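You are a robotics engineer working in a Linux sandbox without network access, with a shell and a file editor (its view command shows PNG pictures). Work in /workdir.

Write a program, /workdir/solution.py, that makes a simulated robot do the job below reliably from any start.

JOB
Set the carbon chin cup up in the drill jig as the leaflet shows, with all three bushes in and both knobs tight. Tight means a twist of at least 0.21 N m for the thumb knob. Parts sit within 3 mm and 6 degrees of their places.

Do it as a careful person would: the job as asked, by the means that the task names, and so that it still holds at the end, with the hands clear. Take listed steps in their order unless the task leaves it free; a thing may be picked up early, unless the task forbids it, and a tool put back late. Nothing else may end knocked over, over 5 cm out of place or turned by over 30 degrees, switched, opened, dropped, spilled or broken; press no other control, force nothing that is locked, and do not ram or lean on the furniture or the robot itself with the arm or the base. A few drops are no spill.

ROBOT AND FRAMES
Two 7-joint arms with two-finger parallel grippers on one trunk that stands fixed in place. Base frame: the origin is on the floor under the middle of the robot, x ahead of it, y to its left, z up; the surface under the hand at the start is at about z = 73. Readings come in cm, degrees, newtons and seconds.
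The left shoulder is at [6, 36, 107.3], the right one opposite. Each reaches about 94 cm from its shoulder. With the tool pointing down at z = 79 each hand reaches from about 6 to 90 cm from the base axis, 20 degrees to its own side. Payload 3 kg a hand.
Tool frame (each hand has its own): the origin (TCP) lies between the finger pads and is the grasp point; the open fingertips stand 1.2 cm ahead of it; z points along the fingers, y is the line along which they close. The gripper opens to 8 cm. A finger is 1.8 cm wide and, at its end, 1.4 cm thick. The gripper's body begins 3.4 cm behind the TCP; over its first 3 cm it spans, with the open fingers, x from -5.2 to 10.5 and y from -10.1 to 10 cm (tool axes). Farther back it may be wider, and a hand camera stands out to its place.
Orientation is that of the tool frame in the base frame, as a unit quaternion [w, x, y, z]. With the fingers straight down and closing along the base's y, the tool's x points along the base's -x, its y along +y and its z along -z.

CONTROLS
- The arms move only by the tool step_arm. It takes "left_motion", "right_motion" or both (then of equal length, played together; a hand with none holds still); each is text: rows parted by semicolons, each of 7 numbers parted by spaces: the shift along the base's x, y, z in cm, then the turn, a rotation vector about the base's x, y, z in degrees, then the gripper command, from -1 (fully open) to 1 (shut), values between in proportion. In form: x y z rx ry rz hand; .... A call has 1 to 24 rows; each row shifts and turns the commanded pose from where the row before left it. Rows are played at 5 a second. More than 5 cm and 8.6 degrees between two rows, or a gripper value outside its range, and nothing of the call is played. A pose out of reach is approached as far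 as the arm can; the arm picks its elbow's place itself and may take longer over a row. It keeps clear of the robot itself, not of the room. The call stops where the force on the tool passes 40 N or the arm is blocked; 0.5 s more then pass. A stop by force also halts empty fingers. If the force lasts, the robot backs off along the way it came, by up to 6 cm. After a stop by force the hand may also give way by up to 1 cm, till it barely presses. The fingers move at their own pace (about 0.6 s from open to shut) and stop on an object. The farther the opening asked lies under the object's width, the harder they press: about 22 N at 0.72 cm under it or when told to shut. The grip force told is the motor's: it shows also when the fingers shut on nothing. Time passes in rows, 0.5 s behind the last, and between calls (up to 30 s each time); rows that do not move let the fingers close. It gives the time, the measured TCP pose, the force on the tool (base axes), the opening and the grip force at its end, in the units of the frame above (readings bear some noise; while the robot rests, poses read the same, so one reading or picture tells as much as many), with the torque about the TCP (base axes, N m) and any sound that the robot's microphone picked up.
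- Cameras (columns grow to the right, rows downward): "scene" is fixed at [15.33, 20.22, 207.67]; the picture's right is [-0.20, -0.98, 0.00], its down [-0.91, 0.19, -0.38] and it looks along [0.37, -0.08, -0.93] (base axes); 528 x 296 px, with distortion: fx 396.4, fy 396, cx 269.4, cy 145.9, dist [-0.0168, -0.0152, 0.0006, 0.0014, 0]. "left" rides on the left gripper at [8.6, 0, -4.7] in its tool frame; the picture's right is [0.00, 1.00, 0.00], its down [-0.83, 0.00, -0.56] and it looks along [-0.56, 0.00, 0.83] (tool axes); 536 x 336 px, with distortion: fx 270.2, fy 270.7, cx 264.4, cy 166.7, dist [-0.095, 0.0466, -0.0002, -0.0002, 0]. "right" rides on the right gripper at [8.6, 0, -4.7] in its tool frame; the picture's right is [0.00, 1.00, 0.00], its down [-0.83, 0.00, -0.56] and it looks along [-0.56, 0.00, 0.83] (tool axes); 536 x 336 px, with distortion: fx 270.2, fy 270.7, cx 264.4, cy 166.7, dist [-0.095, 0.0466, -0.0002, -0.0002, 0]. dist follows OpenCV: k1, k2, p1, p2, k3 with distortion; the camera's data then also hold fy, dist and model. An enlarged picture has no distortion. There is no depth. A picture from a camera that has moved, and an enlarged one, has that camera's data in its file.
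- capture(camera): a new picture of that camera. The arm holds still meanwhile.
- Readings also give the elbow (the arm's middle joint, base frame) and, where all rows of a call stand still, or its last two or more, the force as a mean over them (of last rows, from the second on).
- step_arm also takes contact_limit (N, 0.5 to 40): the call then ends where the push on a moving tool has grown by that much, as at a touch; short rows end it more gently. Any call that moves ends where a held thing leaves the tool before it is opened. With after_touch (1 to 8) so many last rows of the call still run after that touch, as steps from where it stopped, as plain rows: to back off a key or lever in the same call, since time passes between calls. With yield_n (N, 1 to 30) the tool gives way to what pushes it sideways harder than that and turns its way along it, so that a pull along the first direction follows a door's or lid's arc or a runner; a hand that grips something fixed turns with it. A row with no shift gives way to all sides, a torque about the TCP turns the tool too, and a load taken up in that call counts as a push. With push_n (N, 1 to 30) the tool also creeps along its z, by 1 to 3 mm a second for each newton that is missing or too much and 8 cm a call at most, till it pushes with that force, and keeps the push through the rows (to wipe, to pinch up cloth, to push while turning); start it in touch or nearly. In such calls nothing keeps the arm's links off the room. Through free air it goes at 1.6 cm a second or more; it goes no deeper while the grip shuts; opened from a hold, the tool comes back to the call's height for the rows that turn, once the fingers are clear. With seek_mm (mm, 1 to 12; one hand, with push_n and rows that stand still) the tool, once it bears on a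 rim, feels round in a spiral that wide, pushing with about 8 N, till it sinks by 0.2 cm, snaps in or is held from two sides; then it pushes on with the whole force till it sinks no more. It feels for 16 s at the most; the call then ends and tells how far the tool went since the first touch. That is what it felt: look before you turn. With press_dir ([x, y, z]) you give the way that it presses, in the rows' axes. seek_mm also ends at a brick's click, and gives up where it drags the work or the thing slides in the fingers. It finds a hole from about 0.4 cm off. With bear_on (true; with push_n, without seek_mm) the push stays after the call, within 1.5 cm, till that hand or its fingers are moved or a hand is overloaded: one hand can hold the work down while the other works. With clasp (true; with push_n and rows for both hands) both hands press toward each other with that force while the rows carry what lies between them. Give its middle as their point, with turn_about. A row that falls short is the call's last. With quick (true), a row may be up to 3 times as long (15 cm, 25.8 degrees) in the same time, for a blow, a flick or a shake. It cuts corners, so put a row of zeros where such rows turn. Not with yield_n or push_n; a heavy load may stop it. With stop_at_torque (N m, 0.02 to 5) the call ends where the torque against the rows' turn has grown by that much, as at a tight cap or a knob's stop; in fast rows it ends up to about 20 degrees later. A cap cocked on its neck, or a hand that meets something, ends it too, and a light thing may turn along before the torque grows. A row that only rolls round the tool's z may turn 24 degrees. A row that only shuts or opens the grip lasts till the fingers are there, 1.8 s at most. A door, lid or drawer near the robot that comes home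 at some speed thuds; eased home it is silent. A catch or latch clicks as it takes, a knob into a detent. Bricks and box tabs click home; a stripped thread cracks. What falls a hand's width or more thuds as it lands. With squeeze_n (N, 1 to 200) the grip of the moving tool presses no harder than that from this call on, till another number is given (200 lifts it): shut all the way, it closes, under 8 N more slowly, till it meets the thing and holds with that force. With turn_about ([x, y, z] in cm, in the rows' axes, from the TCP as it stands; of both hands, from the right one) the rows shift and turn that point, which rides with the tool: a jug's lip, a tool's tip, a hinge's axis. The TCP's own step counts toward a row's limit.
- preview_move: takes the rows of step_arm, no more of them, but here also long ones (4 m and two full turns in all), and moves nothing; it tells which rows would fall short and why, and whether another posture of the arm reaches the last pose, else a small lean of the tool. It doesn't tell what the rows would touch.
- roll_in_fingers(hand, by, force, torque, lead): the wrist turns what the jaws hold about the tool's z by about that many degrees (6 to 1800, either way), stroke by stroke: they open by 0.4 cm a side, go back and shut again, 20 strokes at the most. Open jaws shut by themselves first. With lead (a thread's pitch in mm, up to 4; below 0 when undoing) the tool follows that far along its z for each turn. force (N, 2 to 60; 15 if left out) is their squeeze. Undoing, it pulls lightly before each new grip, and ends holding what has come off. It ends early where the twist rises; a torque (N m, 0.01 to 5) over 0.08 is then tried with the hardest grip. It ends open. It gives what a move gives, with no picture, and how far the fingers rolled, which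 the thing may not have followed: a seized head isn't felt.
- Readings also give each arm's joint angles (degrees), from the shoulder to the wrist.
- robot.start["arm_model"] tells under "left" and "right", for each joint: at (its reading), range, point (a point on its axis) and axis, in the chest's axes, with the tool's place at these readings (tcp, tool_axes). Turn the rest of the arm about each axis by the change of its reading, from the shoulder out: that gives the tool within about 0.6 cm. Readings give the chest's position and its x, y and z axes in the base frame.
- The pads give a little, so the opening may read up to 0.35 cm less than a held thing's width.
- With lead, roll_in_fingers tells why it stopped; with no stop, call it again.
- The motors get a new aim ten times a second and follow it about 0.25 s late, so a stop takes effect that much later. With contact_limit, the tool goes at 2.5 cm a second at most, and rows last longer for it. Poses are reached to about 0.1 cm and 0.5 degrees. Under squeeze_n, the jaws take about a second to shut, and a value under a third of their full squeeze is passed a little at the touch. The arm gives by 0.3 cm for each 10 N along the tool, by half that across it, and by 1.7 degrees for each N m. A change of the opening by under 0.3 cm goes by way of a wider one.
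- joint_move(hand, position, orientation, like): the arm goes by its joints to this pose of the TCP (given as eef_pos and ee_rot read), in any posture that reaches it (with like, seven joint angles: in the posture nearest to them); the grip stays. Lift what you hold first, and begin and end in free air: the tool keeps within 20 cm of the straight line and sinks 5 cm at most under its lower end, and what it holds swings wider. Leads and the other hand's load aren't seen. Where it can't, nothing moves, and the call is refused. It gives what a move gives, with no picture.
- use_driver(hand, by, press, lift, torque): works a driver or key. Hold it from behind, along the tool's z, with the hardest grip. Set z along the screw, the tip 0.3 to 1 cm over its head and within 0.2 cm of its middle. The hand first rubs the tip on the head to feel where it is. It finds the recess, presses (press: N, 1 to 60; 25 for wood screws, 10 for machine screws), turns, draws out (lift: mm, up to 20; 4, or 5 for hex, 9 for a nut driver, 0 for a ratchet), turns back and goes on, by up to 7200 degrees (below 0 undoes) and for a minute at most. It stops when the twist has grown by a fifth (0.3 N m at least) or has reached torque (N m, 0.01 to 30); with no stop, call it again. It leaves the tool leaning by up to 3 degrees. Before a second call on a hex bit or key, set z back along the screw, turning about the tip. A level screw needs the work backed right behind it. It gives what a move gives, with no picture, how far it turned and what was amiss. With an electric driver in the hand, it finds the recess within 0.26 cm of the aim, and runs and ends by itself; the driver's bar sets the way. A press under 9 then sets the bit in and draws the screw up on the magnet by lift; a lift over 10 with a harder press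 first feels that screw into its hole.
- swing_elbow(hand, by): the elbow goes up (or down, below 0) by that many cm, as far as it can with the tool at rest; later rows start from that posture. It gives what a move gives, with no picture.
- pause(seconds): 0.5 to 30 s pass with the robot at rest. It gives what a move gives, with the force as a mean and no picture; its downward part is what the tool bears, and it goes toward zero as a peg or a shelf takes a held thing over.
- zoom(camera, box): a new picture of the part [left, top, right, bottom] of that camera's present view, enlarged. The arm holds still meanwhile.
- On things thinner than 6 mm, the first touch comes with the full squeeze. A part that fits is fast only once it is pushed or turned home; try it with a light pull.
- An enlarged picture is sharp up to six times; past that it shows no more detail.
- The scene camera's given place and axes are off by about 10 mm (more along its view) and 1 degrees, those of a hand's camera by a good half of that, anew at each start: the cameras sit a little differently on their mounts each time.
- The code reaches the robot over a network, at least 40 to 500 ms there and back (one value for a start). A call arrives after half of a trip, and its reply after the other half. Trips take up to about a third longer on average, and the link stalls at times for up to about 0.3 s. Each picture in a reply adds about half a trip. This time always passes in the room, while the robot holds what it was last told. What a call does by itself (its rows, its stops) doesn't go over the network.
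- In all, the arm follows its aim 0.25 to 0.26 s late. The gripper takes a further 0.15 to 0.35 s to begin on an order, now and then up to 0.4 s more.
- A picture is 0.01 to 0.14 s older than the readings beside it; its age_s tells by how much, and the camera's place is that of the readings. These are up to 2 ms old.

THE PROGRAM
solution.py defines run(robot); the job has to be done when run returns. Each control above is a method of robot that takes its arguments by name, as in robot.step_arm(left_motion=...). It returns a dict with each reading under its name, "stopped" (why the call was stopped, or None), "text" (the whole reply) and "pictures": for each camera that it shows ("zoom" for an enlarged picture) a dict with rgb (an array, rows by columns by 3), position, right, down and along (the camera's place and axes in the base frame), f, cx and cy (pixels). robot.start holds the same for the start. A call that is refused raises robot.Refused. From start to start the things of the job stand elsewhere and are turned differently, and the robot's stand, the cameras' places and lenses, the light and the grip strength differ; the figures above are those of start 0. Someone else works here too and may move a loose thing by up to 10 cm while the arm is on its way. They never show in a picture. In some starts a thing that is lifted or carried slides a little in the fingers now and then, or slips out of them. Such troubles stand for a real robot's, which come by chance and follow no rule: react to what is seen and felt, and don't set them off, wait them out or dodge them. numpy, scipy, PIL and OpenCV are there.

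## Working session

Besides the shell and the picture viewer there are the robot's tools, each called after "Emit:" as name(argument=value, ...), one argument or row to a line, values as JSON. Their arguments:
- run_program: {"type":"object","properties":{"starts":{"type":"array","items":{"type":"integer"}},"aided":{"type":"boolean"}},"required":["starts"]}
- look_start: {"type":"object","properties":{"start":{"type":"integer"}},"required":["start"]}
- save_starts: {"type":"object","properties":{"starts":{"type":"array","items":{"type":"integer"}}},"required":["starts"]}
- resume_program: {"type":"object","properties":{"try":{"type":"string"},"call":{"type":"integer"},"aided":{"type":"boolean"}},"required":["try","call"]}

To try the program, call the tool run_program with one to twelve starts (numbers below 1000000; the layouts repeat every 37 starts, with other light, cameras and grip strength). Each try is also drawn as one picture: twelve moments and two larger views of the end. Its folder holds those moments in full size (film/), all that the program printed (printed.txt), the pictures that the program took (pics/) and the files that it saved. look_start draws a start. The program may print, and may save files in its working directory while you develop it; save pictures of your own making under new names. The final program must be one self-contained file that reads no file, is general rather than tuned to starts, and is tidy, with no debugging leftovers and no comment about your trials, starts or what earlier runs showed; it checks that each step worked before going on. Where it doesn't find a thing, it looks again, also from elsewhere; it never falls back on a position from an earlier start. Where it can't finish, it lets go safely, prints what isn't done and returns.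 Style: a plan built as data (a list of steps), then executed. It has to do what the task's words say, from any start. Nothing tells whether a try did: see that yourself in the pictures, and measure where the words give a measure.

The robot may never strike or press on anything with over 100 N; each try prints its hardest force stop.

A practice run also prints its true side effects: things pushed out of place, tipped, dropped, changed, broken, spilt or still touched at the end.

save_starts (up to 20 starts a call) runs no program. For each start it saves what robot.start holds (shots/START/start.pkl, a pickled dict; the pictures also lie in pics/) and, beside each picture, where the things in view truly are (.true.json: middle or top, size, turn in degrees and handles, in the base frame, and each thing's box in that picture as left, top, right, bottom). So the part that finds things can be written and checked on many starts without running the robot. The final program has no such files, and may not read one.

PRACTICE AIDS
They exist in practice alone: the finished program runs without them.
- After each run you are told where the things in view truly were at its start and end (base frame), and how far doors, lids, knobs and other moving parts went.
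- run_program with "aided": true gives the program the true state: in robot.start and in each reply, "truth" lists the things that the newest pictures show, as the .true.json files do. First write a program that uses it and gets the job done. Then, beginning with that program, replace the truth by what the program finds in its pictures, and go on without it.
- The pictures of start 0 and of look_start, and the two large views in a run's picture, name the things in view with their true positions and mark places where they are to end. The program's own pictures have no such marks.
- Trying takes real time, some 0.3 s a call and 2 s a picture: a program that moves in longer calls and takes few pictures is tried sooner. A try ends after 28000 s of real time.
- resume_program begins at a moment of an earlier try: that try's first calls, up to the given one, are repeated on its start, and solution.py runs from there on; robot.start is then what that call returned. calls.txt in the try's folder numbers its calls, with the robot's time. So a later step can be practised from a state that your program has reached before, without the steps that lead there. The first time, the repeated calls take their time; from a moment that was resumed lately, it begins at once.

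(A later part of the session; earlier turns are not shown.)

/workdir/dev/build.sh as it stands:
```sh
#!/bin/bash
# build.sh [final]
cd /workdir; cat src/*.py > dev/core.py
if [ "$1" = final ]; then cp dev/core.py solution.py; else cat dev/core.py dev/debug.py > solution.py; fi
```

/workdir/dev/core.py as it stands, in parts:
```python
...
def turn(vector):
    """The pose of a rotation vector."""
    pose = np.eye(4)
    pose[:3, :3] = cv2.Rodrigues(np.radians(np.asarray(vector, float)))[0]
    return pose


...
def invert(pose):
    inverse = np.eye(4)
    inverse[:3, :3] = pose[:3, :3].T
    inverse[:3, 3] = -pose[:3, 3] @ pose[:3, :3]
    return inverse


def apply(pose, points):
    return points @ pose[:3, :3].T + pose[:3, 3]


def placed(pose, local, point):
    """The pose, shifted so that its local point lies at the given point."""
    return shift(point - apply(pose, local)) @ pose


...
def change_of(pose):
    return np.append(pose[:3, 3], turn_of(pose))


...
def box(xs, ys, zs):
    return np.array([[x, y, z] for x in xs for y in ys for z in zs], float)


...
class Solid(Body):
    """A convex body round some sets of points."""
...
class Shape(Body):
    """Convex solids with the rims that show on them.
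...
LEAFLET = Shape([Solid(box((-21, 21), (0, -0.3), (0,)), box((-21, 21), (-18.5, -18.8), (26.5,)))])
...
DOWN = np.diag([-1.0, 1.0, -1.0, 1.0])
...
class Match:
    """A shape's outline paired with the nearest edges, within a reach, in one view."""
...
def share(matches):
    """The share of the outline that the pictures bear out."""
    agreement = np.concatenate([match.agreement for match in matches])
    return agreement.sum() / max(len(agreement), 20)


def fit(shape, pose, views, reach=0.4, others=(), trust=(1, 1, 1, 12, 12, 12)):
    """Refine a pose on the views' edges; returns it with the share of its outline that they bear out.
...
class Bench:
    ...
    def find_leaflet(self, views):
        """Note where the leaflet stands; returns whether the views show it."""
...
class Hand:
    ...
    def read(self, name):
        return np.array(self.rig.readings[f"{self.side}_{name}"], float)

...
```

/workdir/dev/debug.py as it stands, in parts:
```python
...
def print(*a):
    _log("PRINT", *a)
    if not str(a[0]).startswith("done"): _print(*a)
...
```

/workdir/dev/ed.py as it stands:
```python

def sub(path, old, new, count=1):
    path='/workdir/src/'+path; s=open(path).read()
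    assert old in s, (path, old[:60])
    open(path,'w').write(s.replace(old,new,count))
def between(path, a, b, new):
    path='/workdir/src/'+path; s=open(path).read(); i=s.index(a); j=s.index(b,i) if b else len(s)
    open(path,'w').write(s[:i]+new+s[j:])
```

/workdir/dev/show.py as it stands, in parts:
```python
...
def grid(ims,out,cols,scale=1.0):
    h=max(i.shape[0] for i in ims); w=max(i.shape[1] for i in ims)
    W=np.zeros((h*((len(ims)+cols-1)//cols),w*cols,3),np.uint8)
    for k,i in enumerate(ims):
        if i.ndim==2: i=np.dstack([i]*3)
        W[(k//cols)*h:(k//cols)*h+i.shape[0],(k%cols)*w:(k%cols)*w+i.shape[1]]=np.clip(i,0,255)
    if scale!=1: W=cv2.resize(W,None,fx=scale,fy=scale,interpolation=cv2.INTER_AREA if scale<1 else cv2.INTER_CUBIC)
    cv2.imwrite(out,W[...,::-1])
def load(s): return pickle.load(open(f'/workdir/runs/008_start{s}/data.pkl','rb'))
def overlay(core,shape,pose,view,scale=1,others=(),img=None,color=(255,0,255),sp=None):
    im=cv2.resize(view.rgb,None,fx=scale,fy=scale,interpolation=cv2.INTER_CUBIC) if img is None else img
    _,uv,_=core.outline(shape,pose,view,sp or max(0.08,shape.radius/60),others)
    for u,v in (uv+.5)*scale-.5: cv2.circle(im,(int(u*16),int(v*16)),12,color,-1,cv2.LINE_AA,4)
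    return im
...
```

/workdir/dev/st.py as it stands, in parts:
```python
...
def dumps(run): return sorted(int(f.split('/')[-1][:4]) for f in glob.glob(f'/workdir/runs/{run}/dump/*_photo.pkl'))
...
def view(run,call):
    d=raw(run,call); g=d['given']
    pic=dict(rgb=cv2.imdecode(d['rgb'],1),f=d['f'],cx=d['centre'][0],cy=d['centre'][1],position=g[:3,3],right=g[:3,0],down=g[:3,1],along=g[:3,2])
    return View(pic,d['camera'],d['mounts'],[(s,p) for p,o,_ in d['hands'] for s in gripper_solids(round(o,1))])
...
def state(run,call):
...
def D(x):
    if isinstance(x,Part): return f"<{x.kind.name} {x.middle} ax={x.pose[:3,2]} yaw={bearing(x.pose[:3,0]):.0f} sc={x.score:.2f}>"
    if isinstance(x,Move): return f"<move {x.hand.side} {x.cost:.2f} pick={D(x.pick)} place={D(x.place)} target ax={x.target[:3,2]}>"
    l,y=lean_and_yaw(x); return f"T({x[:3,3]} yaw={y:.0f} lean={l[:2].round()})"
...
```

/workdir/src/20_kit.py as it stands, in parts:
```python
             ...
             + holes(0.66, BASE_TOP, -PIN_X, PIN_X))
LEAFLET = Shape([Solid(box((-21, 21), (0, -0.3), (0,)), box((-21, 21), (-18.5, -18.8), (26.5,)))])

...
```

```bash
cd /workdir && for r in 018_start13 018_start3 018_start11 018_start0 018_start6 018_start17 017_start2 017_start15; do grep "   jig " runs/$r/log.txt | cut -c1-420; done; cat dev/show.py | head -60; ls shots | head -30
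```

```text
[   99.6 #  55]      jig P([59.29 -3.03 74.04] yaw=90.0 tilt=0) leaflet [P([77.5   3.12 72.85] yaw=89.5 tilt=0)] {'left': array([-0.37, -0.35, -0.2 , -0.05, -0.02, -0.51]), 'right': array([ 0.19, -0.16,  0.06,  0.22, -0.08,  0.27])} [('drill jig base', [59.3, -3.0, 78.7], -90.0), ('drill jig leaflet', [89.8, 2.9, 86.3], -89.0)]
[   95.8 #  55]      jig P([69.31  7.04 74.02] yaw=90.0 tilt=0) leaflet [P([87.96 19.02 72.79] yaw=87.0 tilt=0)] {'left': array([ 0.42,  0.02, -0.36,  0.13, -0.11, -0.21]), 'right': array([-0.05,  0.12, -0.3 , -0.12, -0.31, -0.39])} [('drill jig base', [69.3, 7.0, 78.7], -90.0), ('drill jig leaflet', [100.1, 18.4, 86.3], -92.0)]
[   86.5 #  55]      jig P([64.34  7.01 73.99] yaw=90.1 tilt=0) leaflet [P([82.72  6.72 72.85] yaw=90.3 tilt=0)] {'left': array([ 0.01,  0.37,  0.45, -0.69,  0.28,  0.09]), 'right': array([ 0.16, -0.6 ,  1.35,  0.04, -0.44,  0.29])} [('drill jig base', [64.3, 7.0, 78.7], -90.0), ('drill jig leaflet', [95.5, 5.9, 86.3], -86.0)]
[   79.3 #  55]      jig P([59.35 12.04 74.03] yaw=90.1 tilt=0) leaflet [P([79.65 19.37 72.76] yaw=85.3 tilt=1)] {'left': array([-0.22, -0.41,  0.01,  0.23,  0.41,  0.24]), 'right': array([ 0.02, -0.14,  0.07,  0.14,  0.39, -0.29])} [('drill jig base', [59.3, 12.0, 78.7], -90.0), ('drill jig leaflet', [91.1, 18.5, 86.3], -93.0)]
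[   79.9 #  55]      jig P([69.28  1.99 74.01] yaw=89.9 tilt=0) leaflet [P([90.39  7.12 72.68] yaw=89.8 tilt=1)] {'left': array([ 0.67,  0.21,  0.39,  0.37, -0.18,  0.05]), 'right': array([-0.01,  0.56, -0.74, -0.8 , -0.15, -0.95])} [('drill jig base', [69.3, 2.0, 78.7], -90.0), ('drill jig leaflet', [101.7, 7.2, 86.3], -87.0)]
[   80.8 #  55]      jig P([69.28 11.92 74.01] yaw=89.9 tilt=0) leaflet [P([90.1   6.42 72.76] yaw=98.7 tilt=0)] {'left': array([-0.27,  0.64, -0.14, -0.1 ,  0.5 ,  0.1 ]), 'right': array([-0.63, -0.  ,  0.57,  0.19,  0.09, -0.28])} [('drill jig base', [69.3, 12.0, 78.7], -90.0), ('drill jig leaflet', [101.6, 8.4, 86.3], -83.0)]
[   88.1 #  55]      jig P([59.32 11.99 73.98] yaw=90.0 tilt=0) leaflet [P([77.48 22.39 72.94] yaw=90.2 tilt=0)] {'left': array([ 0.41,  0.46, -1.54, -0.53,  0.23,  0.49]), 'right': array([-0.  , -0.2 ,  1.71, -0.17, -0.07, -0.19])} [('drill jig base', [59.3, 12.0, 78.7], -90.0), ('drill jig leaflet', [90.4, 22.3, 86.3], -87.0)]
[   78.6 #  55]      jig P([64.25  2.04 73.97] yaw=89.9 tilt=0) leaflet [P([82.05  2.74 72.66] yaw=90.0 tilt=1)] {'left': array([ 0.13,  0.45, -1.43, -0.26, -0.07, -0.1 ]), 'right': array([-0.13,  0.26,  0.42, -0.42,  0.27,  0.81])} [('drill jig base', [64.3, 2.0, 78.7], -90.0), ('drill jig leaflet', [93.5, 2.9, 86.3], -91.0)]
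import pickle,sys,numpy as np,cv2
def grid(ims,out,cols,scale=1.0):
    h=max(i.shape[0] for i in ims); w=max(i.shape[1] for i in ims)
    W=np.zeros((h*((len(ims)+cols-1)//cols),w*cols,3),np.uint8)
    for k,i in enumerate(ims):
        if i.ndim==2: i=np.dstack([i]*3)
        W[(k//cols)*h:(k//cols)*h+i.shape[0],(k%cols)*w:(k%cols)*w+i.shape[1]]=np.clip(i,0,255)
    if scale!=1: W=cv2.resize(W,None,fx=scale,fy=scale,interpolation=cv2.INTER_AREA if scale<1 else cv2.INTER_CUBIC)
    cv2.imwrite(out,W[...,::-1])
def load(s): return pickle.load(open(f'/workdir/runs/008_start{s}/data.pkl','rb'))
def overlay(core,shape,pose,view,scale=1,others=(),img=None,color=(255,0,255),sp=None):
    im=cv2.resize(view.rgb,None,fx=scale,fy=scale,interpolation=cv2.INTER_CUBIC) if img is None else img
    _,uv,_=core.outline(shape,pose,view,sp or max(0.08,shape.radius/60),others)
    for u,v in (uv+.5)*scale-.5: cv2.circle(im,(int(u*16),int(v*16)),12,color,-1,cv2.LINE_AA,4)
    return im
STARTS=[2,3,4,7,8,9,11,13,14,15,17,18]
def kinds(core): return {'dowel pin':core.PIN,'green form':core.FORM,'carbon chin cup':core.CUP,'drill template':core.TEMPLATE,'red drill bush':core.RED_BUSH,'yellow drill bush':core.YELLOW_BUSH,'thumb knob':core.KNOB}
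def closeups(core,starts=STARTS):
    cal=pickle.load(open('/workdir/dev/cal.pkl','rb')); out=[]
    for s in starts:
        D=load(s); jig,mounts=cal[s]; C=[d for d in D['data'] if d['tag'].startswith('close:')]
        for a,b in zip(C[::2],C[1::2]):
            name=a['tag'][6:]
            if name not in kinds(core): continue
            t=min(D['truth'][name],key=lambda t:np.linalg.norm(np.array(t['centre'])-a['P']))
            out.append((s,name,t,[core.View(d['pic'],d['hand'],mounts) for d in (a,b)]))
    return out
def truepose(core,shape,t): return core.placed(core.turn(t['yaw']*core.Z),shape.middle,np.array(t['centre']))
def crop(core,shape,pose,view,size=260,draw=True,pad=1.15):
    c=view.project(core.apply(pose,shape.middle)); r=view.scale(core.apply(pose,shape.middle))*shape.radius*pad; k=size/(2*r)
    M=np.array([[k,0,size/2-k*c[0]],[0,k,size/2-k*c[1]]]); im=cv2.warpAffine(view.rgb,M,(size,size),flags=cv2.INTER_CUBIC)
    if draw:
        _,uv,_=core.outline(shape,pose,view,max(0.1,shape.radius/30))
        for u,v in (uv-c)*k+size/2: cv2.circle(im,(int(u*16),int(v*16)),13,(255,0,255),-1,cv2.LINE_AA,4)
    return im

def toolpose(core,p,q):
    T=core.shift(p); T[:3,:3]=core.Rotation.from_quat([*q[1:],q[0]]).as_matrix(); return T
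def mkview(core,d,mounts,w=8.0):
    T=toolpose(core,d['p'],d['q'])
    return core.View(d['pic'],d['hand'],mounts,[(s,T) for s in core.gripper_solids(w)[:6]])
0
1
10
11
12
13
14
15
16
17
18
19
2
3
4
5
6
7
8
9
```

```bash
cd /workdir && cat > dev/t_leaf.py <<'E'
from st import *
ims=[]
for run in sys.argv[1:]:
    L=open(f'/workdir/runs/{run}/log.txt').read().split('\n')
    a=[int(l[10:14]) for l in L if '   jig ' in l][0]
    c=max(x for x in dumps(run) if x<=a); v=view(run,c); rig=state(run,min(x for x in dumps(run) if x>a))
    im=v.rgb.copy()
    for s,p in rig.bench.leaflet: im=overlay(core,LEAFLET,p,v,img=im,sp=0.6); print(run,c,D(p@DOWN),p[:3,3],apply(p,LEAFLET.middle))
    print([ (t['name'],t['centre'],t.get('size'),t.get('yaw')) for t in rig.truth if 'leaflet' in t['name']])
    ims.append(cv2.resize(im,(804,504)))
grid(ims,'/workdir/pics/a.png',2,1)
E
dev/py dev/t_leaf.py 018_start13 018_start3 018_start11 017_start2
```

```text
018_start13 55 T([77.5   3.12 72.85] yaw=89 lean=[-0.  0.]) [77.5   3.12 72.85] [86.91  3.05 86.09]
[('drill jig leaflet', [89.8, 2.9, 86.3], [42.0, 19.3, 26.5], -89.0)]
018_start3 55 T([87.96 19.02 72.79] yaw=87 lean=[-0.  0.]) [87.96 19.02 72.79] [97.42 18.53 85.99]
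[('drill jig leaflet', [100.1, 18.4, 86.3], [42.0, 19.3, 26.5], -92.0)]
018_start11 55 T([82.72  6.72 72.85] yaw=90 lean=[-0. -0.]) [82.72  6.72 72.85] [92.09  6.79 86.13]
[('drill jig leaflet', [95.5, 5.9, 86.3], [42.0, 19.3, 26.5], -86.0)]
017_start2 55 T([77.48 22.39 72.94] yaw=90 lean=[-0.  0.]) [77.48 22.39 72.94] [86.97 22.49 86.13]
[('drill jig leaflet', [90.4, 22.3, 86.3], [42.0, 19.3, 26.5], -87.0)]
```

View /workdir/pics/a.png

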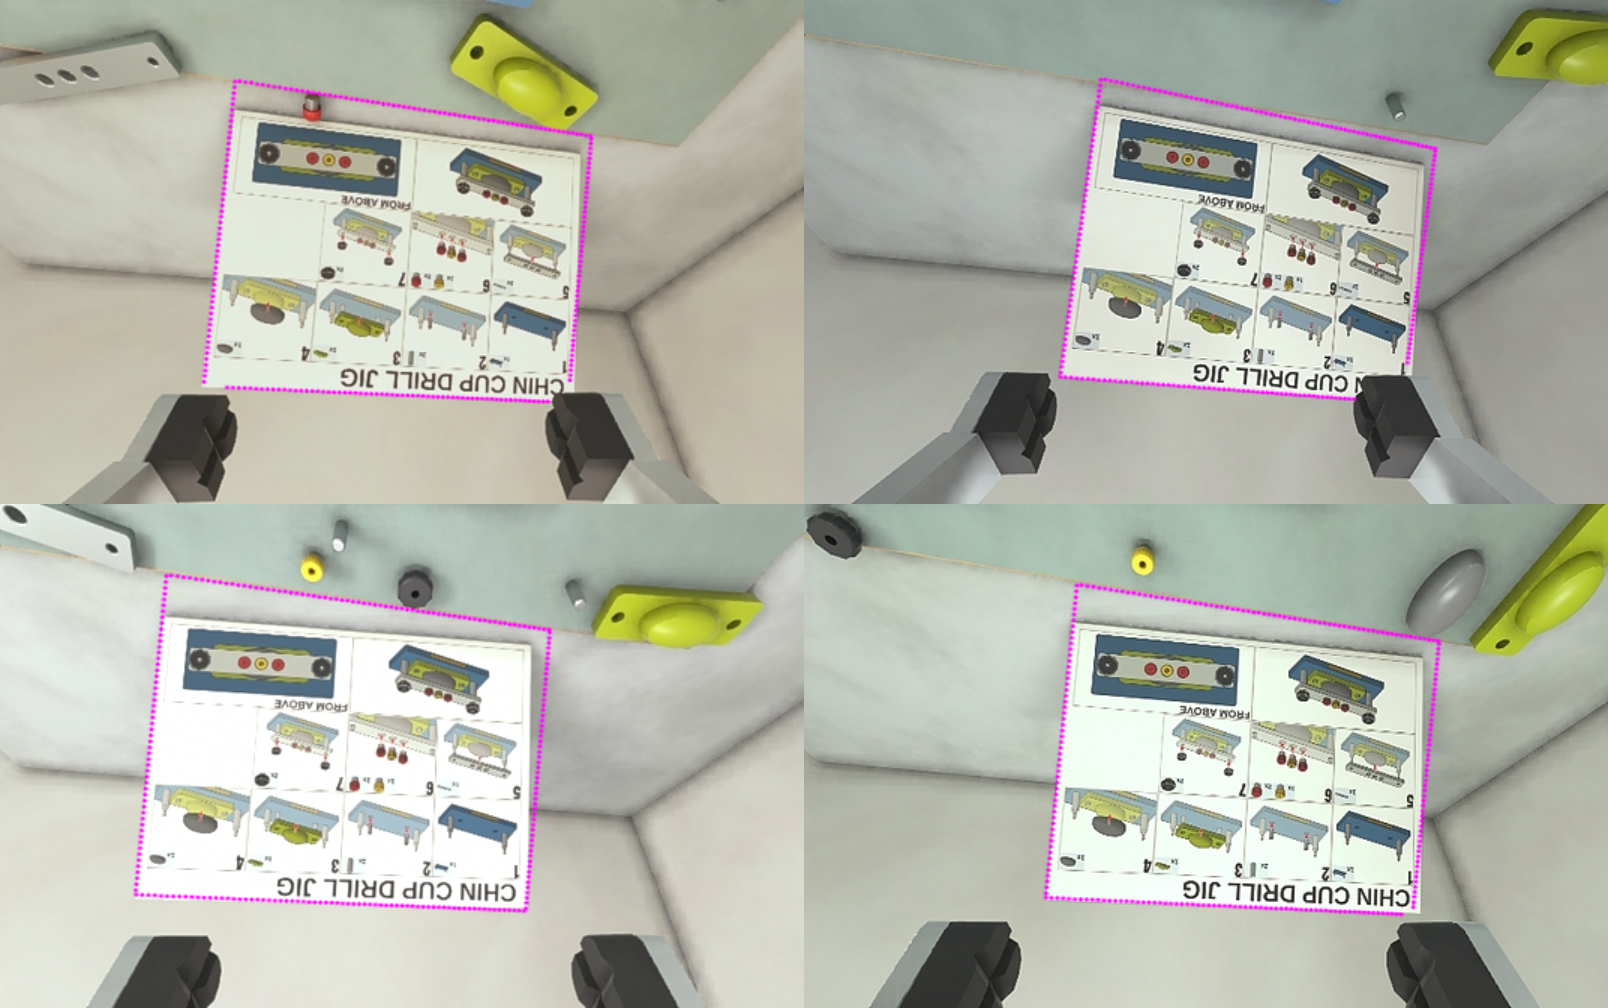

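```bash
cd /workdir && cat > dev/t_leaf2.py <<'E'
from st import *
ims=[]
for run in sys.argv[1:]:
    L=open(f'/workdir/runs/{run}/log.txt').read().split('\n')
    a=[int(l[10:14]) for l in L if '   jig ' in l][0]
    c=max(x for x in dumps(run) if x<=a); v=view(run,c); rig=state(run,min(x for x in dumps(run) if x>a))
    t=[t for t in rig.truth if 'leaflet' in t['name']][0]
    p=placed(turn((t['yaw']+180)*Z),LEAFLET.middle,np.array(t['centre']))
    q,s=fit(LEAFLET,p,[v],0.6,trust=(2, 2, 0.3, 1, 0.3, 5))
    print(run,p[:3,3],q[:3,3],s,share([Match(LEAFLET,rig.bench.leaflet[0][1],v,.4)]), apply(invert(rig.bench.jig),p[:3,3]),t['yaw'])
    im=cv2.resize(v.rgb,None,fx=2,fy=2,interpolation=cv2.INTER_CUBIC)
    im=overlay(core,LEAFLET,p,v,scale=2,img=im,sp=0.9)
    ims.append(im[80:600,250:900])
grid(ims,'/workdir/pics/a.png',2,1)
E
dev/py dev/t_leaf2.py 018_start13 018_start3 018_start11 017_start2; dev/py - <<'E'
import json,glob
for s in range(20):
    for f in glob.glob(f'/workdir/shots/{s}/pics/*scene*.true.json'):
        d=json.load(open(f)); T=d if isinstance(d,list) else d.get('things',d)
        L=[t for t in T if 'leaflet' in t['name']][0]; B=[t for t in T if 'jig base' in t['name']][0]
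        print(s,[round(a-b,1) for a,b in zip(L['centre'],B['centre'])],L['yaw'],L['size'])
E
```

```text
018_start13 [80.4   2.74 73.05] [80.53  2.69 73.18] 0.4344086758637019 0.671391696854381 [  5.77 -21.11  -0.99] -89.0
018_start3 [90.71 18.73 73.05] [90.77 18.51 73.2 ] 0.5702124079603446 0.6227776687971222 [ 11.69 -21.4   -0.97] -92.0
018_start11 [86.12  5.24 73.05] [86.36  5.15 73.17] 0.3845360989746376 0.5958347234116395 [ -1.78 -21.78  -0.94] -86.0
017_start2 [81.01 21.81 73.05] [81.09 21.75 73.15] 0.4662475618594011 0.6915241293830111 [  9.84 -21.69  -0.93] -87.0
0 [31.8, 6.5, 7.6] -93.0 [42.0, 19.3, 26.5]Traceback (most recent call last):
  File "<stdin>", line 5, in <module>
IndexError: list index out of range
```

View /workdir/pics/a.png

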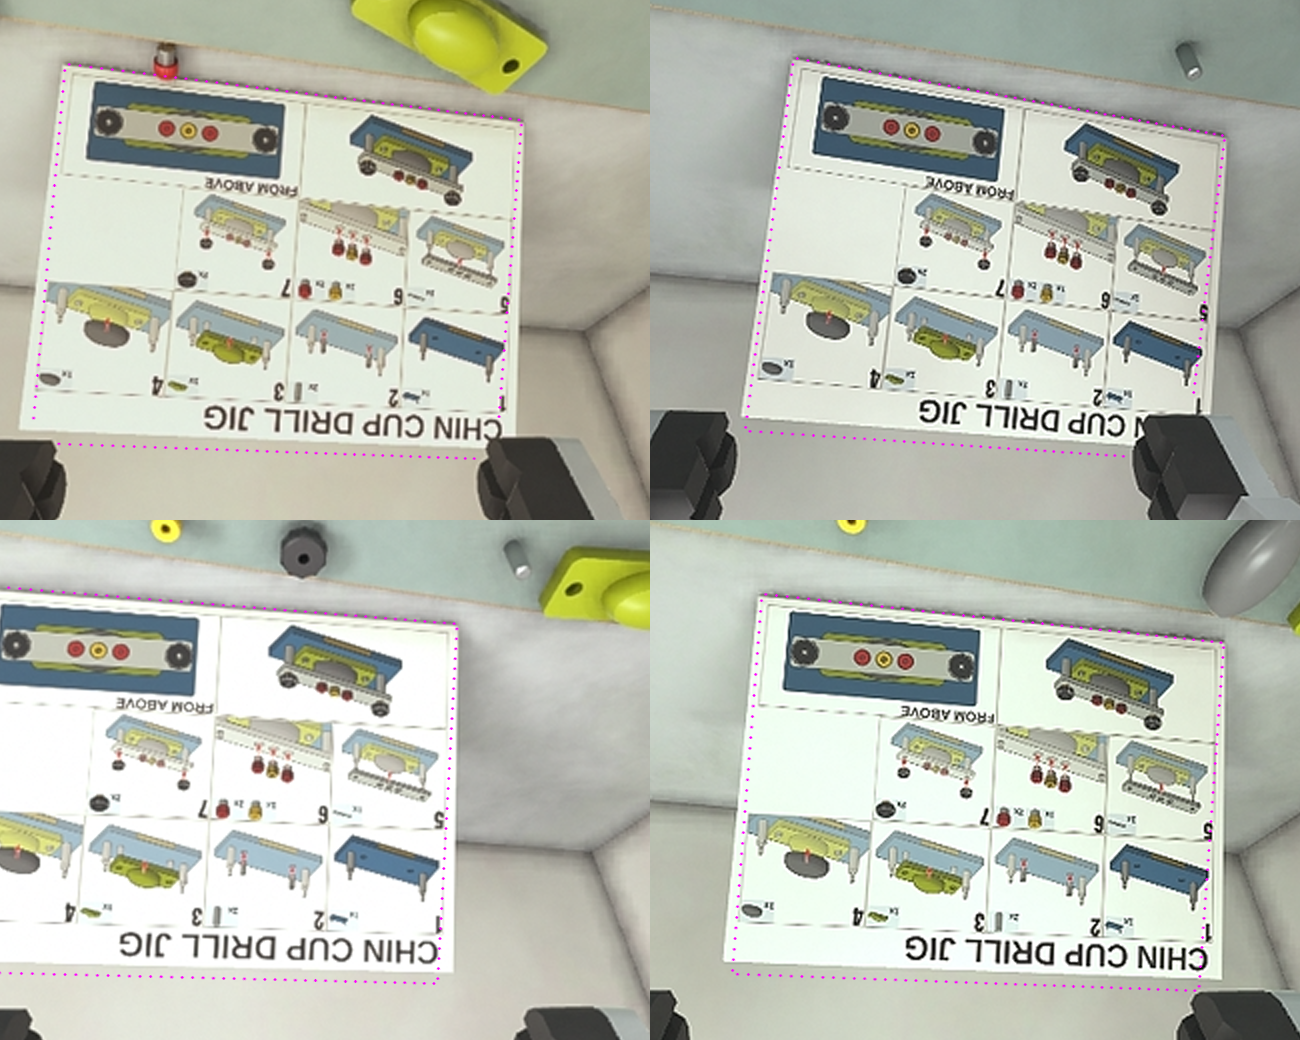

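```bash
cd /workdir && cat > dev/t_leaf3.py <<'E'
from st import *
data=[]
for run in sys.argv[1:]:
    L=open(f'/workdir/runs/{run}/log.txt').read().split('\n')
    a=[int(l[10:14]) for l in L if '   jig ' in l][0]
    c=max(x for x in dumps(run) if x<=a); v=view(run,c); rig=state(run,min(x for x in dumps(run) if x>a))
    t=[t for t in rig.truth if 'leaflet' in t['name']][0]
    data.append((v,placed(turn((t['yaw']+180)*Z),np.array([0,-9.65,13.25]),np.array(t['centre']))))
res=[]
for yt in np.arange(8,19,1.0):
  for zt in (25.5,26,26.5,27):
    S=Shape([Solid(box((-21, 21), (0, -0.5), (0,)), box((-21, 21), (-yt, -yt-.5), (zt,)))])
    F=[fit(S,p,[v],0.6,trust=(.3, .3, 0.1, .2, 0.2, .5)) for v,p in data]
    res.append((np.mean([s for _,s in F]),yt,zt,np.mean([change_of(invert(p)@q) for (q,_),(v,p) in zip(F,data)],0)))
for r in sorted(res,key=lambda r:-r[0])[:8]: print(r)
E
dev/py dev/t_leaf3.py 018_start13 018_start3 018_start11 017_start2 018_start0 018_start6 018_start17 017_start15; grep -h "   jig " runs/01[4-8]*/log.txt | sed -E "s/.*\[\('drill jig base/base/" | sort -u
```

```text
(np.float64(0.8988931908565865), np.float64(15.0), 26.5, array([-0.08,  0.15, -0.04,  0.05,  0.01,  0.05]))
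(np.float64(0.7884714302520326), np.float64(16.0), 26, array([-0.09,  0.21,  0.12, -0.12, -0.01, -0.04]))
(np.float64(0.7666155555635865), np.float64(14.0), 26.5, array([-0.05, -0.14,  0.06, -0.  ,  0.01,  0.04]))
(np.float64(0.7286439223810813), np.float64(15.0), 26, array([-0.07,  0.17,  0.04, -0.04,  0.  ,  0.01]))
(np.float64(0.7205501220000802), np.float64(14.0), 27, array([-0.04, -0.02, -0.13,  0.1 ,  0.03, -0.01]))
(np.float64(0.7041276820088946), np.float64(17.0), 26, array([-0.06,  0.17, -0.05,  0.04,  0.  ,  0.08]))
(np.float64(0.6879320229302835), np.float64(16.0), 26.5, array([-0.09,  0.23, -0.  , -0.02, -0.01,  0.12]))
(np.float64(0.6605342880833983), np.float64(13.0), 27, array([-0.01,  0.04, -0.04,  0.02,  0.02, -0.02]))
base', [59.3, -3.0, 78.7], -90.0), ('drill jig leaflet', [89.8, 2.9, 86.3], -89.0)]
base', [59.3, 12.0, 78.7], -90.0), ('drill jig leaflet', [90.4, 22.3, 86.3], -87.0)]
base', [59.3, 12.0, 78.7], -90.0), ('drill jig leaflet', [91.1, 18.5, 86.3], -93.0)]
base', [59.3, 12.0, 78.7], -90.0), ('drill jig leaflet', [93.5, 16.1, 86.3], -88.0)]
base', [64.3, 2.0, 78.7], -90.0), ('drill jig leaflet', [93.5, 2.9, 86.3], -91.0)]
base', [64.3, 7.0, 78.7], -90.0), ('drill jig leaflet', [95.5, 5.9, 86.3], -86.0)]
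base', [69.3, 12.0, 78.7], -90.0), ('drill jig leaflet', [101.6, 8.4, 86.3], -83.0)]
base', [69.3, 17.0, 78.7], -90.0), ('drill jig leaflet', [102.1, 17.1, 86.3], -87.0)]
base', [69.3, 2.0, 78.7], -90.0), ('drill jig leaflet', [101.7, 7.2, 86.3], -87.0)]
base', [69.3, 7.0, 78.7], -90.0), ('drill jig leaflet', [100.1, 18.4, 86.3], -92.0)]
```

```bash
cd /workdir && dev/py - <<'E'
import sys; sys.path.insert(0,'dev')
from ed import *
sub('20_kit.py','LEAFLET = Shape([Solid(box((-21, 21), (0, -0.3), (0,)), box((-21, 21), (-18.5, -18.8), (26.5,)))])','LEAFLET = Shape([Solid(box((-21, 21), (0, -0.5), (0,)), box((-21, 21), (-15.2, -15.7), (26.5,)))])')
E
dev/build.sh; cat > dev/t_leaf.py <<'E'
from st import *
for run in sys.argv[1:]:
    L=open(f'/workdir/runs/{run}/log.txt').read().split('\n')
    a=[int(l[10:14]) for l in L if '   jig ' in l][0]
    c=max(x for x in dumps(run) if x<=a); v=view(run,c); rig=state(run,min(x for x in dumps(run) if x>a))
    ok=rig.bench.find_leaflet([v]); p=rig.bench.leaflet[0][1]
    t=[t for t in rig.truth if 'leaflet' in t['name']][0]
    T=placed(turn((t['yaw']+180)*Z),np.array([0,-9.65,13.25]),np.array(t['centre']))
    print(run,ok,change_of(invert(T)@p),share([Match(LEAFLET,p,v,.4)]))
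E
dev/py dev/t_leaf.py 018_start13 018_start3 018_start11 017_start2 018_start0 018_start6 018_start17 017_start15 016_start18 016_start11 016_start17 015_start10; grep -n "force\b.*40\|STOP.*40\|STOP" runs/018_start13/log.txt | cut -c1-260 | head -20
```

```text
018_start13 True [-0.29  0.06 -0.07 -0.06 -0.19  0.86] 0.8378931904808371
018_start3 True [-0.28 -0.14 -0.15  0.29 -0.3   1.4 ] 0.8785525154945208
018_start11 True [-0.25  0.03 -0.1  -0.2  -0.02  0.76] 0.8626912497235054
017_start2 True [-0.24  0.17 -0.14  0.09 -0.03  0.52] 0.9101554379047097
018_start0 True [-0.19  0.2  -0.02  0.13 -0.01  0.75] 0.8903778591433132
018_start6 True [-0.16  0.15 -0.11  0.05 -0.06  0.15] 0.9016493866138504
018_start17 True [-0.1   0.18 -0.03 -0.03  0.04 -0.34] 0.91184031946912
017_start15 True [-0.02  0.24 -0.13 -0.01 -0.08  0.25] 0.8906700367486229
016_start18 True [-0.02  0.39 -0.14  0.04 -0.07 -0.21] 0.8575987160255131
016_start11 True [ 0.28 -0.15 -0.17 -0.37  0.2  -1.21] 0.8219881193385257
016_start17 True [-0.12  0.19 -0.02 -0.01  0.04 -0.28] 0.9171098827833788
015_start10 True [-0.13  0.28 -0.09  0.05 -0.03  0.39] 0.9126904583101886
154:[  221.0 # 108]         . step_arm {'left_motion': 14, 'contact_limit': 5} T([59.44  3.34 79.25] yaw=-60 lean=[4. 3.]) w=1.09 g=21 F=[-1.3 -2.3 -0.7] M=[-0.08  0.01  0.02] q=[ 38  39  -6 105   2  41 -29] STOP row 8 (left hand): touch
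155:[  238.3 # 109]         . step_arm {'left_motion': 2, 'push_n': 8, 'seek_mm': 3, 'press_dir': [0, 0, -1]} T([59.39  3.37 77.83] yaw=-61 lean=[5. 3.]) w=1.13 g=21 F=[-0.8 -1.2  0.3] M=[-0.04 -0.01  0.01] q=[ 37  41  -5 105   1  40 -29] STOP row 2 (left hand
212:[  295.9 # 139]         . step_arm {'right_motion': 14, 'contact_limit': 5} T([59.33 -9.42 79.35] yaw=60 lean=[-5.  2.]) w=1.09 g=21 F=[-0.5  0.3 -0.4] M=[ 0.04  0.02 -0.02] q=[ 26  35   1 113  -6  37 -28] STOP row 7 (right hand): touch
213:[  303.7 # 140]         . step_arm {'right_motion': 2, 'push_n': 8, 'seek_mm': 3, 'press_dir': [0, 0, -1]} T([59.19 -9.45 78.23] yaw=60 lean=[-4.  2.]) w=1.09 g=21 F=[0.8 0.6 0.8] M=[-0.03  0.01  0.02] q=[ 26  36   1 113  -6  34 -28] STOP row 2 (right hand
254:[  346.4 # 162]       . step_arm {'left_motion': 3} T([71.17 11.65 79.57] yaw=-110 lean=[ 4. -2.]) w=0.00 g=16 F=[-2.7  0.7  3.7] M=[-0.04  0.03 -0.01] q=[ 31  48 -11  90   5  43 -90] STOP row 3 (left hand): the force on the tool passed its limit at 40 N (
432:[  541.3 # 255]         . step_arm {'right_motion': 21, 'contact_limit': 5} T([59.31 -3.05 84.26] yaw=90 lean=[-5. -0.]) w=3.80 g=20 F=[-0.5 -0.5 -2.4] M=[ 0.   -0.02  0.02] q=[ 28  32   5 108 -10  42 -51] STOP row 11 (right hand): touch
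433:[  544.8 # 256]         . step_arm {'right_motion': 2, 'push_n': 8, 'seek_mm': 3, 'press_dir': [0, 0, -1]} T([59.27 -3.1  82.57] yaw=90 lean=[-5. -0.]) w=3.80 g=21 F=[ 0.3 -0.1 -1.5] M=[ 0.02 -0.01 -0.02] q=[ 28  34   4 108 -10  41 -50] STOP row 2 (right h
544:[  665.3 # 314]         . step_arm {'right_motion': 13, 'contact_limit': 5} T([59.36 -2.83 84.92] yaw=105 lean=[0. 0.]) w=1.85 g=21 F=[ 0.5 -0.5 -0.5] M=[-0.01  0.    0.01] q=[ 30  31   2 110  -1  40 -73] STOP row 7 (right hand): touch
545:[  668.8 # 315]         . step_arm {'right_motion': 2, 'push_n': 8, 'seek_mm': 3, 'press_dir': [0, 0, -1]} T([59.35 -2.92 83.78] yaw=105 lean=[0. 0.]) w=1.83 g=21 F=[ 0.1 -0.4  0.6] M=[0.02 0.02 0.  ] q=[ 30  32   2 110  -1  38 -73] STOP row 2 (right hand)
```

```bash
cd /workdir && sed -n 236,262p runs/018_start13/log.txt | cut -c1-520; ls runs/018_start13; grep -n "^16[0-3]" runs/018_start13/calls.txt | cut -c1-400
```

```text
[  318.7 # 149]     > travel left T([66.25 16.74 92.96] yaw=-45 lean=[-1. -1.])
[  324.5 # 150]         . step_arm {'left_motion': 20} T([66.21 16.59 92.89] yaw=-45 lean=[-1. -1.]) w=7.93 g=0 F=[-0.1  0.7  0.4] M=[-0.02 -0.03 -0.02] q=[ 40  25 -24 109  14  47 -36] 
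[  324.5 # 151]       . zoom {'camera': 'left', 'box': [105.3, 66.0, 432.1, 270.8]}
[  324.5 # 152]     > travel left T([72.75 18.48 92.96] yaw=-105 lean=[-2.  0.])
[  329.1 # 153]         . step_arm {'left_motion': 13} T([72.67 18.47 93.09] yaw=-105 lean=[-2.  1.]) w=7.93 g=0 F=[-0.5 -0.3  0.1] M=[0.   0.04 0.  ] q=[ 24  34 -12  92  10  55 -96] 
[  329.1 # 154]       . zoom {'camera': 'left', 'box': [106.7, 65.6, 431.3, 269.0]}
[  329.1 # 154]     < search [<green form mid=[71.   11.99 76.19] tilt=0 yaw=70 sc=0.81 err=[-0.   -0.01  0.09] ttilt=0 tyaw=-110.0>] cpu=0.9
[  329.1 # 154]         pic 9 inspect
[  329.1 # 154]   < inspect <green form mid=[71.   11.99 76.19] tilt=0 yaw=70 sc=0.81 err=[-0.   -0.01  0.09] ttilt=0 tyaw=-110.0> cpu=1.7
[  329.1 # 154]     sits False <green form mid=[71.   11.99 76.19] tilt=0 yaw=70 sc=0.81 err=[-0.   -0.01  0.09] ttilt=0 tyaw=-110.0> miss=19.16 19.8
[  329.1 # 155]   > pick_up <green form mid=[71.   11.99 76.19] tilt=0 yaw=70 sc=0.81 err=[-0.   -0.01  0.09] ttilt=0 tyaw=-110.0> <move left cost=0.87 pick=T([70.98 11.95 75.79] yaw=-110 lean=[ 5. -2.]) place=T([59.29 -3.07 77.89] yaw=-90 lean=[ 5. -0.])>
[  329.1 # 155]     > travel left T([70.98 11.95 81.79] yaw=-110 lean=[ 5. -2.])
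[  334.5 # 156]         . step_arm {'left_motion': 11} T([70.98 11.88 81.69] yaw=-110 lean=[ 4. -2.]) w=7.93 g=0 F=[ 0.4 -0.6 -0.1] M=[ 0.01 -0.04 -0.04] q=[ 32  45 -12  92   6  44 -91] 
[  334.5 # 157]       . zoom {'camera': 'left', 'box': [0.0, 0.0, 536.0, 336.0]}
[  336.6 # 158]       . step_arm {'left_motion': 1} T([70.99 11.91 81.7 ] yaw=-110 lean=[ 4. -2.]) w=6.55 g=0 F=[ 0.9 -0.4 -0.3] M=[0.   0.01 0.03] q=[ 32  45 -12  92   6  44 -91] 
[  340.1 # 159]       . step_arm {'left_motion': 13, 'contact_limit': 5} T([70.92 11.93 76.76] yaw=-110 lean=[ 4. -2.]) w=6.55 g=0 F=[-0.1 -0.2  0.1] M=[ 0.02 -0.01  0.01] q=[ 31  50 -11  90   6  40 -91] 
[  342.0 # 160]       . step_arm {'left_motion': 5, 'contact_limit': 4} T([70.91 11.96 75.8 ] yaw=-110 lean=[ 4. -2.]) w=6.55 g=0 F=[-0.9  0.7  0.1] M=[ 0.01 -0.03 -0.03] q=[ 30  52 -11  90   6  40 -91] 
[  344.0 # 161]       . step_arm {'left_motion': 1} T([70.9  11.95 75.81] yaw=-110 lean=[ 4. -2.]) w=5.40 g=21 F=[ 0.9 -0.5  1.1] M=[-0.13  0.07  0.03] q=[ 30  51 -11  90   6  40 -91] 
[  346.4 # 162]       . step_arm {'left_motion': 3} T([71.17 11.65 79.57] yaw=-110 lean=[ 4. -2.]) w=0.00 g=16 F=[-2.7  0.7  3.7] M=[-0.04  0.03 -0.01] q=[ 31  48 -11  90   5  43 -90] STOP row 3 (left hand): the force on the tool passed its limit at 40 N (the readings are from after the stop)
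[  346.4 # 162]   ! pick_up: the green form left the fingers
[  346.4 # 162] ! seat: the green form left the fingers
[  346.4 # 162] PRINT form over the pins: the green form left the fingers
[  346.4 # 162] > recover
[  346.4 # 162]   > let_go left
[  347.9 # 163]       . step_arm {'left_motion': 1} T([71.05 11.7  79.6 ] yaw=-110 lean=[ 4. -2.]) w=1.00 g=0 F=[-0.9  0.7 -0.1] M=[0.   0.   0.02] q=[ 31  47 -11  91   5  43 -90] 
[  350.4 # 164]       . step_arm {'left_motion': 8} T([71.06 11.57 86.09] yaw=-110 lean=[ 4. -2.]) w=1.01 g=0 F=[ 0.6  0.7 -0.9] M=[ 0.   -0.01  0.03] q=[ 31  41 -11  92   4  48 -90] 
[  352.5 # 165]       . step_arm {'left_motion': 1} T([71.05 11.57 86.06] yaw=-110 lean=[ 4. -2.]) w=7.98 g=0 F=[-0.8  0.1  0.1] M=[ 0.03  0.   -0.03] q=[ 31  41 -11  92   4  48 -90] 
calls.txt
dbg
dump
film
film.png
log.txt
pics
printed.txt
solution.py
160:160 342.0 s step_arm
161:161 344.0 s step_arm
162:162 346.4 s step_arm
163:163 347.9 s step_arm
```

```bash
cd /workdir && grep -n "PRINT\|> survey\|> look_around\| found <\|< search\|> pick_up" runs/018_start13/log.txt | sed -n '18,80p' | cut -c1-330
```

```text
116:[  145.7 #  86]          found <dowel pin mid=[ 50.6  -15.89  75.79] tilt=0 yaw=-0 sc=0.60 err=[-0.    0.01 -0.01] ttilt=0 tyaw=-26.0>
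117:[  145.7 #  86]          found <dowel pin mid=[60.15 23.43 75.8 ] tilt=0 yaw=-0 sc=0.50 err=[-0.05  0.03 -0.  ] ttilt=0 tyaw=81.0>
126:[  185.1 #  92]     < search [<dowel pin mid=[60.2  23.35 75.78] tilt=0 yaw=-0 sc=0.74 err=[ 0.   -0.05 -0.02] ttilt=0 tyaw=81.0>] cpu=0.8
130:[  185.1 #  93]   > pick_up <dowel pin mid=[60.2  23.35 75.78] tilt=0 yaw=-0 sc=0.74 err=[ 0.   -0.05 -0.02] ttilt=0 tyaw=81.0> <move left cost=0.43 pick=T([60.24 23.32 77.43] yaw=-30 lean=[3. 4.]) place=T([59.32  3.33 78.19] yaw=-60 lean=[4. 2.])>
171:[  245.8 # 116] PRINT done: left dowel pin into the base
184:[  262.2 # 123]     < search [<dowel pin mid=[ 50.58 -15.93  75.83] tilt=0 yaw=-0 sc=0.69 err=[-0.02 -0.03  0.03] ttilt=0 tyaw=-26.0>] cpu=0.7
188:[  262.2 # 124]   > pick_up <dowel pin mid=[ 50.58 -15.93  75.83] tilt=0 yaw=-0 sc=0.69 err=[-0.02 -0.03  0.03] ttilt=0 tyaw=-26.0> <move right cost=0.68 pick=T([ 50.62 -15.9   77.48] yaw=30 lean=[-3.  4.]) place=T([59.31 -9.38 78.19] yaw=60 lean=[-4.  3.])>
229:[  311.3 # 147] PRINT done: right dowel pin into the base
242:[  329.1 # 154]     < search [<green form mid=[71.   11.99 76.19] tilt=0 yaw=70 sc=0.81 err=[-0.   -0.01  0.09] ttilt=0 tyaw=-110.0>] cpu=0.9
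246:[  329.1 # 155]   > pick_up <green form mid=[71.   11.99 76.19] tilt=0 yaw=70 sc=0.81 err=[-0.   -0.01  0.09] ttilt=0 tyaw=-110.0> <move left cost=0.87 pick=T([70.98 11.95 75.79] yaw=-110 lean=[ 5. -2.]) place=T([59.29 -3.07 77.89] yaw=-90 lean=[ 5. -0.])>
257:[  346.4 # 162] PRINT form over the pins: the green form left the fingers
263:[  352.5 # 165]   > look_around [71.17 11.65 79.57]
273:[  368.5 # 174]     < search [<green form mid=[71.29 11.93 76.18] tilt=0 yaw=70 sc=0.80 err=[-0.01 -0.07  0.08] ttilt=0 tyaw=-110.0>] cpu=4.0
274:[  368.5 # 174]        found <red bush mid=[ 46.4  -42.82  74.23] tilt=0 yaw=-0 sc=0.66 err=[ 0.   -0.02  0.03] ttilt=0 tyaw=-39.0>
275:[  368.5 # 174]        found <red bush mid=[ 59.28 -12.97  76.81] tilt=94 yaw=84 sc=0.43 err=[-19.12  -3.37   2.91] ttilt=90 tyaw=-90.0>
276:[  368.5 # 174]        found <yellow bush mid=[ 67.   -33.31  75.26] tilt=0 yaw=0 sc=0.71 err=[ 0.   -0.01  0.06] ttilt=0 tyaw=109.0>
277:[  368.5 # 174]        found <thumb knob mid=[ 57.91 -23.92  75.11] tilt=0 yaw=9 sc=0.76 err=[ 0.01 -0.02  0.01] ttilt=0 tyaw=29.0>
278:[  368.5 # 174]        found <thumb knob mid=[ 64.83 -23.62  75.12] tilt=0 yaw=8 sc=0.75 err=[ 0.03 -0.02  0.02] ttilt=0 tyaw=134.0>
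279:[  368.5 # 174]        found <drill template mid=[ 78.15 -33.59  74.42] tilt=7 yaw=110 sc=0.67 err=[0.05 0.01 0.02] ttilt=8 tyaw=-70.0>
280:[  368.5 # 174]        found <chin cup mid=[47.47  3.48 75.46] tilt=0 yaw=144 sc=0.65 err=[-0.03 -0.02 -0.04] ttilt=0 tyaw=144.0>
281:[  368.5 # 174]        found <green form mid=[71.29 11.93 76.18] tilt=0 yaw=70 sc=0.80 err=[-0.01 -0.07  0.08] ttilt=0 tyaw=-110.0>
292:[  384.4 # 180]     < search [<green form mid=[71.31 11.91 76.19] tilt=0 yaw=70 sc=0.82 err=[ 0.01 -0.09  0.09] ttilt=0 tyaw=-110.0>] cpu=0.8
296:[  384.4 # 181]   > pick_up <green form mid=[71.31 11.91 76.19] tilt=0 yaw=70 sc=0.82 err=[ 0.01 -0.09  0.09] ttilt=0 tyaw=-110.0> <move left cost=0.87 pick=T([71.29 11.86 75.79] yaw=-110 lean=[ 5. -2.]) place=T([59.29 -3.07 77.89] yaw=-90 lean=[ 5. -0.])>
334:[  427.5 # 202] PRINT done: form over the pins
350:[  447.4 # 211]     < search [<chin cup mid=[47.49  3.46 75.57] tilt=0 yaw=143 sc=0.68 err=[-0.01 -0.04  0.07] ttilt=0 tyaw=144.0>] cpu=0.5
354:[  447.4 # 212]   > pick_up <chin cup mid=[47.49  3.46 75.57] tilt=0 yaw=143 sc=0.68 err=[-0.01 -0.04  0.07] ttilt=0 tyaw=144.0> <move right cost=0.87 pick=T([47.49  3.46 75.72] yaw=143 lean=[0. 0.]) place=T([59.29 -3.03 79.39] yaw=90 lean=[ 0. -0.])>
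392:[  489.4 # 233] PRINT done: chin cup on the form
405:[  506.0 # 240]     < search [<drill template mid=[ 78.11 -33.66  74.52] tilt=8 yaw=110 sc=0.70 err=[ 0.01 -0.06  0.12] ttilt=8 tyaw=-70.0>] cpu=1.3
409:[  506.0 # 241]   > pick_up <drill template mid=[ 78.11 -33.66  74.52] tilt=8 yaw=110 sc=0.70 err=[ 0.01 -0.06  0.12] ttilt=8 tyaw=-70.0> <move right cost=2.00 pick=T([ 78.21 -33.59  75.41] yaw=110 lean=[-5.  6.]) place=T([59.29 -2.96 82.54] yaw=90 lean=[-5.  0.])>
449:[  552.0 # 263] PRINT done: template on the posts
462:[  570.3 # 270]     < search [<red bush mid=[ 46.4  -42.84  74.31] tilt=0 yaw=0 sc=0.79 err=[-0.   -0.04  0.11] ttilt=0 tyaw=-39.0>] cpu=1.1
466:[  570.3 # 271]   > pick_up <red bush mid=[ 46.4  -42.84  74.31] tilt=0 yaw=0 sc=0.79 err=[-0.   -0.04  0.11] ttilt=0 tyaw=-39.0> <move right cost=2.06 pick=T([ 46.4  -42.84  75.76] yaw=90 lean=[-0. -0.]) place=T([59.29 -0.33 83.74] yaw=105 lean=[ 0. -0.])>
504:[  615.2 # 292] PRINT done: left red bush into the template
517:[  632.3 # 299]     < search [<yellow bush mid=[ 66.99 -33.32  75.3 ] tilt=0 yaw=0 sc=0.79 err=[-0.01 -0.02  0.1 ] ttilt=0 tyaw=109.0>] cpu=1.3
521:[  632.3 # 300]   > pick_up <yellow bush mid=[ 66.99 -33.32  75.3 ] tilt=0 yaw=0 sc=0.79 err=[-0.01 -0.02  0.1 ] ttilt=0 tyaw=109.0> <move right cost=0.91 pick=T([ 66.99 -33.32  76.75] yaw=45 lean=[0. 0.]) place=T([59.29 -3.03 83.74] yaw=105 lean=[ 0. -0.])>
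561:[  676.5 # 322] PRINT done: yellow bush into the template
574:[  699.8 # 329]     < search [] cpu=1.3
575:[  699.8 # 329]     > look_around [ 59.28 -12.97  76.81]
585:[  716.6 # 338]       < search [<red bush mid=[59.39 -3.01 83.38] tilt=180 yaw=-180 sc=0.53 err=[ 0.09 -2.81  1.18] ttilt=0 tyaw=-24.0>] cpu=4.4
586:[  716.6 # 338]          found <thumb knob mid=[ 57.91 -23.92  75.11] tilt=0 yaw=9 sc=0.76 err=[ 0.01 -0.02  0.01] ttilt=0 tyaw=29.0>
587:[  716.6 # 338]          found <thumb knob mid=[ 64.83 -23.62  75.12] tilt=0 yaw=8 sc=0.75 err=[ 0.03 -0.02  0.02] ttilt=0 tyaw=134.0>
588:[  716.6 # 338]          found <red bush mid=[59.39 -3.01 83.38] tilt=180 yaw=-180 sc=0.53 err=[ 0.09 -2.81  1.18] ttilt=0 tyaw=-24.0>
591:[  716.6 # 338] PRINT right red bush into the template: the red bush is not where it was seen
607:[  748.5 # 347]     < search [<red bush mid=[59.35 -2.98 83.34] tilt=180 yaw=180 sc=0.56 err=[ 0.05 -2.78  1.14] ttilt=0 tyaw=-24.0>] cpu=1.7
611:[  748.5 # 348]   > pick_up <red bush mid=[59.35 -2.98 83.34] tilt=180 yaw=180 sc=0.56 err=[ 0.05 -2.78  1.14] ttilt=0 tyaw=-24.0> <move left cost=18.81 pick=T([59.45 -2.6  83.71] yaw=75 lean=[-43.  12.]) place=T([55.3  27.24 75.78] yaw=-90 lean=[-30.   0.])>
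663:[  826.1 # 379]     < search [] cpu=1.0
664:[  826.1 # 379]     > look_around [55.18 27.23 75.34]
674:[  842.6 # 388]       < search [<red bush mid=[59.22 -0.25 83.45] tilt=180 yaw=-180 sc=0.59 err=[0.02 0.05 1.25] ttilt=0 tyaw=-24.0>] cpu=5.0
675:[  842.6 # 388]          found <thumb knob mid=[ 57.91 -23.92  75.11] tilt=0 yaw=9 sc=0.76 err=[ 0.01 -0.02  0.01] ttilt=0 tyaw=29.0>
676:[  842.6 # 388]          found <thumb knob mid=[ 64.83 -23.62  75.12] tilt=0 yaw=8 sc=0.75 err=[ 0.03 -0.02  0.02] ttilt=0 tyaw=134.0>
677:[  842.6 # 388]          found <red bush mid=[59.22 -0.25 83.45] tilt=180 yaw=-180 sc=0.59 err=[0.02 0.05 1.25] ttilt=0 tyaw=-24.0>
680:[  842.6 # 388] PRINT right red bush into the template: the red bush is not where it was seen
692:[  867.4 # 394]     < search [<red bush mid=[59.25 -0.34 83.37] tilt=180 yaw=-180 sc=0.44 err=[ 0.05 -0.04  1.17] ttilt=0 tyaw=-24.0>] cpu=2.0
693:[  867.4 # 394]     > look_around [59.22 -0.25 83.45]
706:[  892.9 # 405]       < search [] cpu=3.9
707:[  892.9 # 405]          found <thumb knob mid=[ 57.91 -23.92  75.11] tilt=0 yaw=9 sc=0.76 err=[ 0.01 -0.02  0.01] ttilt=0 tyaw=29.0>
708:[  892.9 # 405]          found <thumb knob mid=[ 64.83 -23.62  75.12] tilt=0 yaw=8 sc=0.75 err=[ 0.03 -0.02  0.02] ttilt=0 tyaw=134.0>
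711:[  892.9 # 405] PRINT right red bush into the template: the red bush is not where it was seen
715:[  892.9 # 405]     > survey False
752:[  944.7 # 440]       < search [<red bush mid=[59.26  5.75 77.6 ] tilt=45 yaw=90 sc=0.58 err=[ 0.06  6.05 -4.6 ] ttilt=0 tyaw=-24.0>] cpu=6.3
753:[  944.7 # 440]       < search [<thumb knob mid=[ 57.91 -23.93  75.13] tilt=0 yaw=9 sc=0.77 err=[ 0.01 -0.03  0.03] ttilt=0 tyaw=29.0>, <thumb knob mid=[ 64.82 -23.62  75.13] tilt=0 yaw=8 sc=0.77 err=[ 0.02 -0.02  0.03] ttilt=0 tyaw=134.0>] cpu=9.0
754:[  944.7 # 440]          found <dowel pin mid=[59.28  3.38 76.56] tilt=0 yaw=-60 sc=0.66 err=[-0.02 -0.02  0.06] ttilt=0 tyaw=58.0>
755:[  944.7 # 440]          found <dowel pin mid=[59.31 -9.41 76.49] tilt=0 yaw=60 sc=0.75 err=[ 0.01 -0.01 -0.01] ttilt=0 tyaw=5.0>
```

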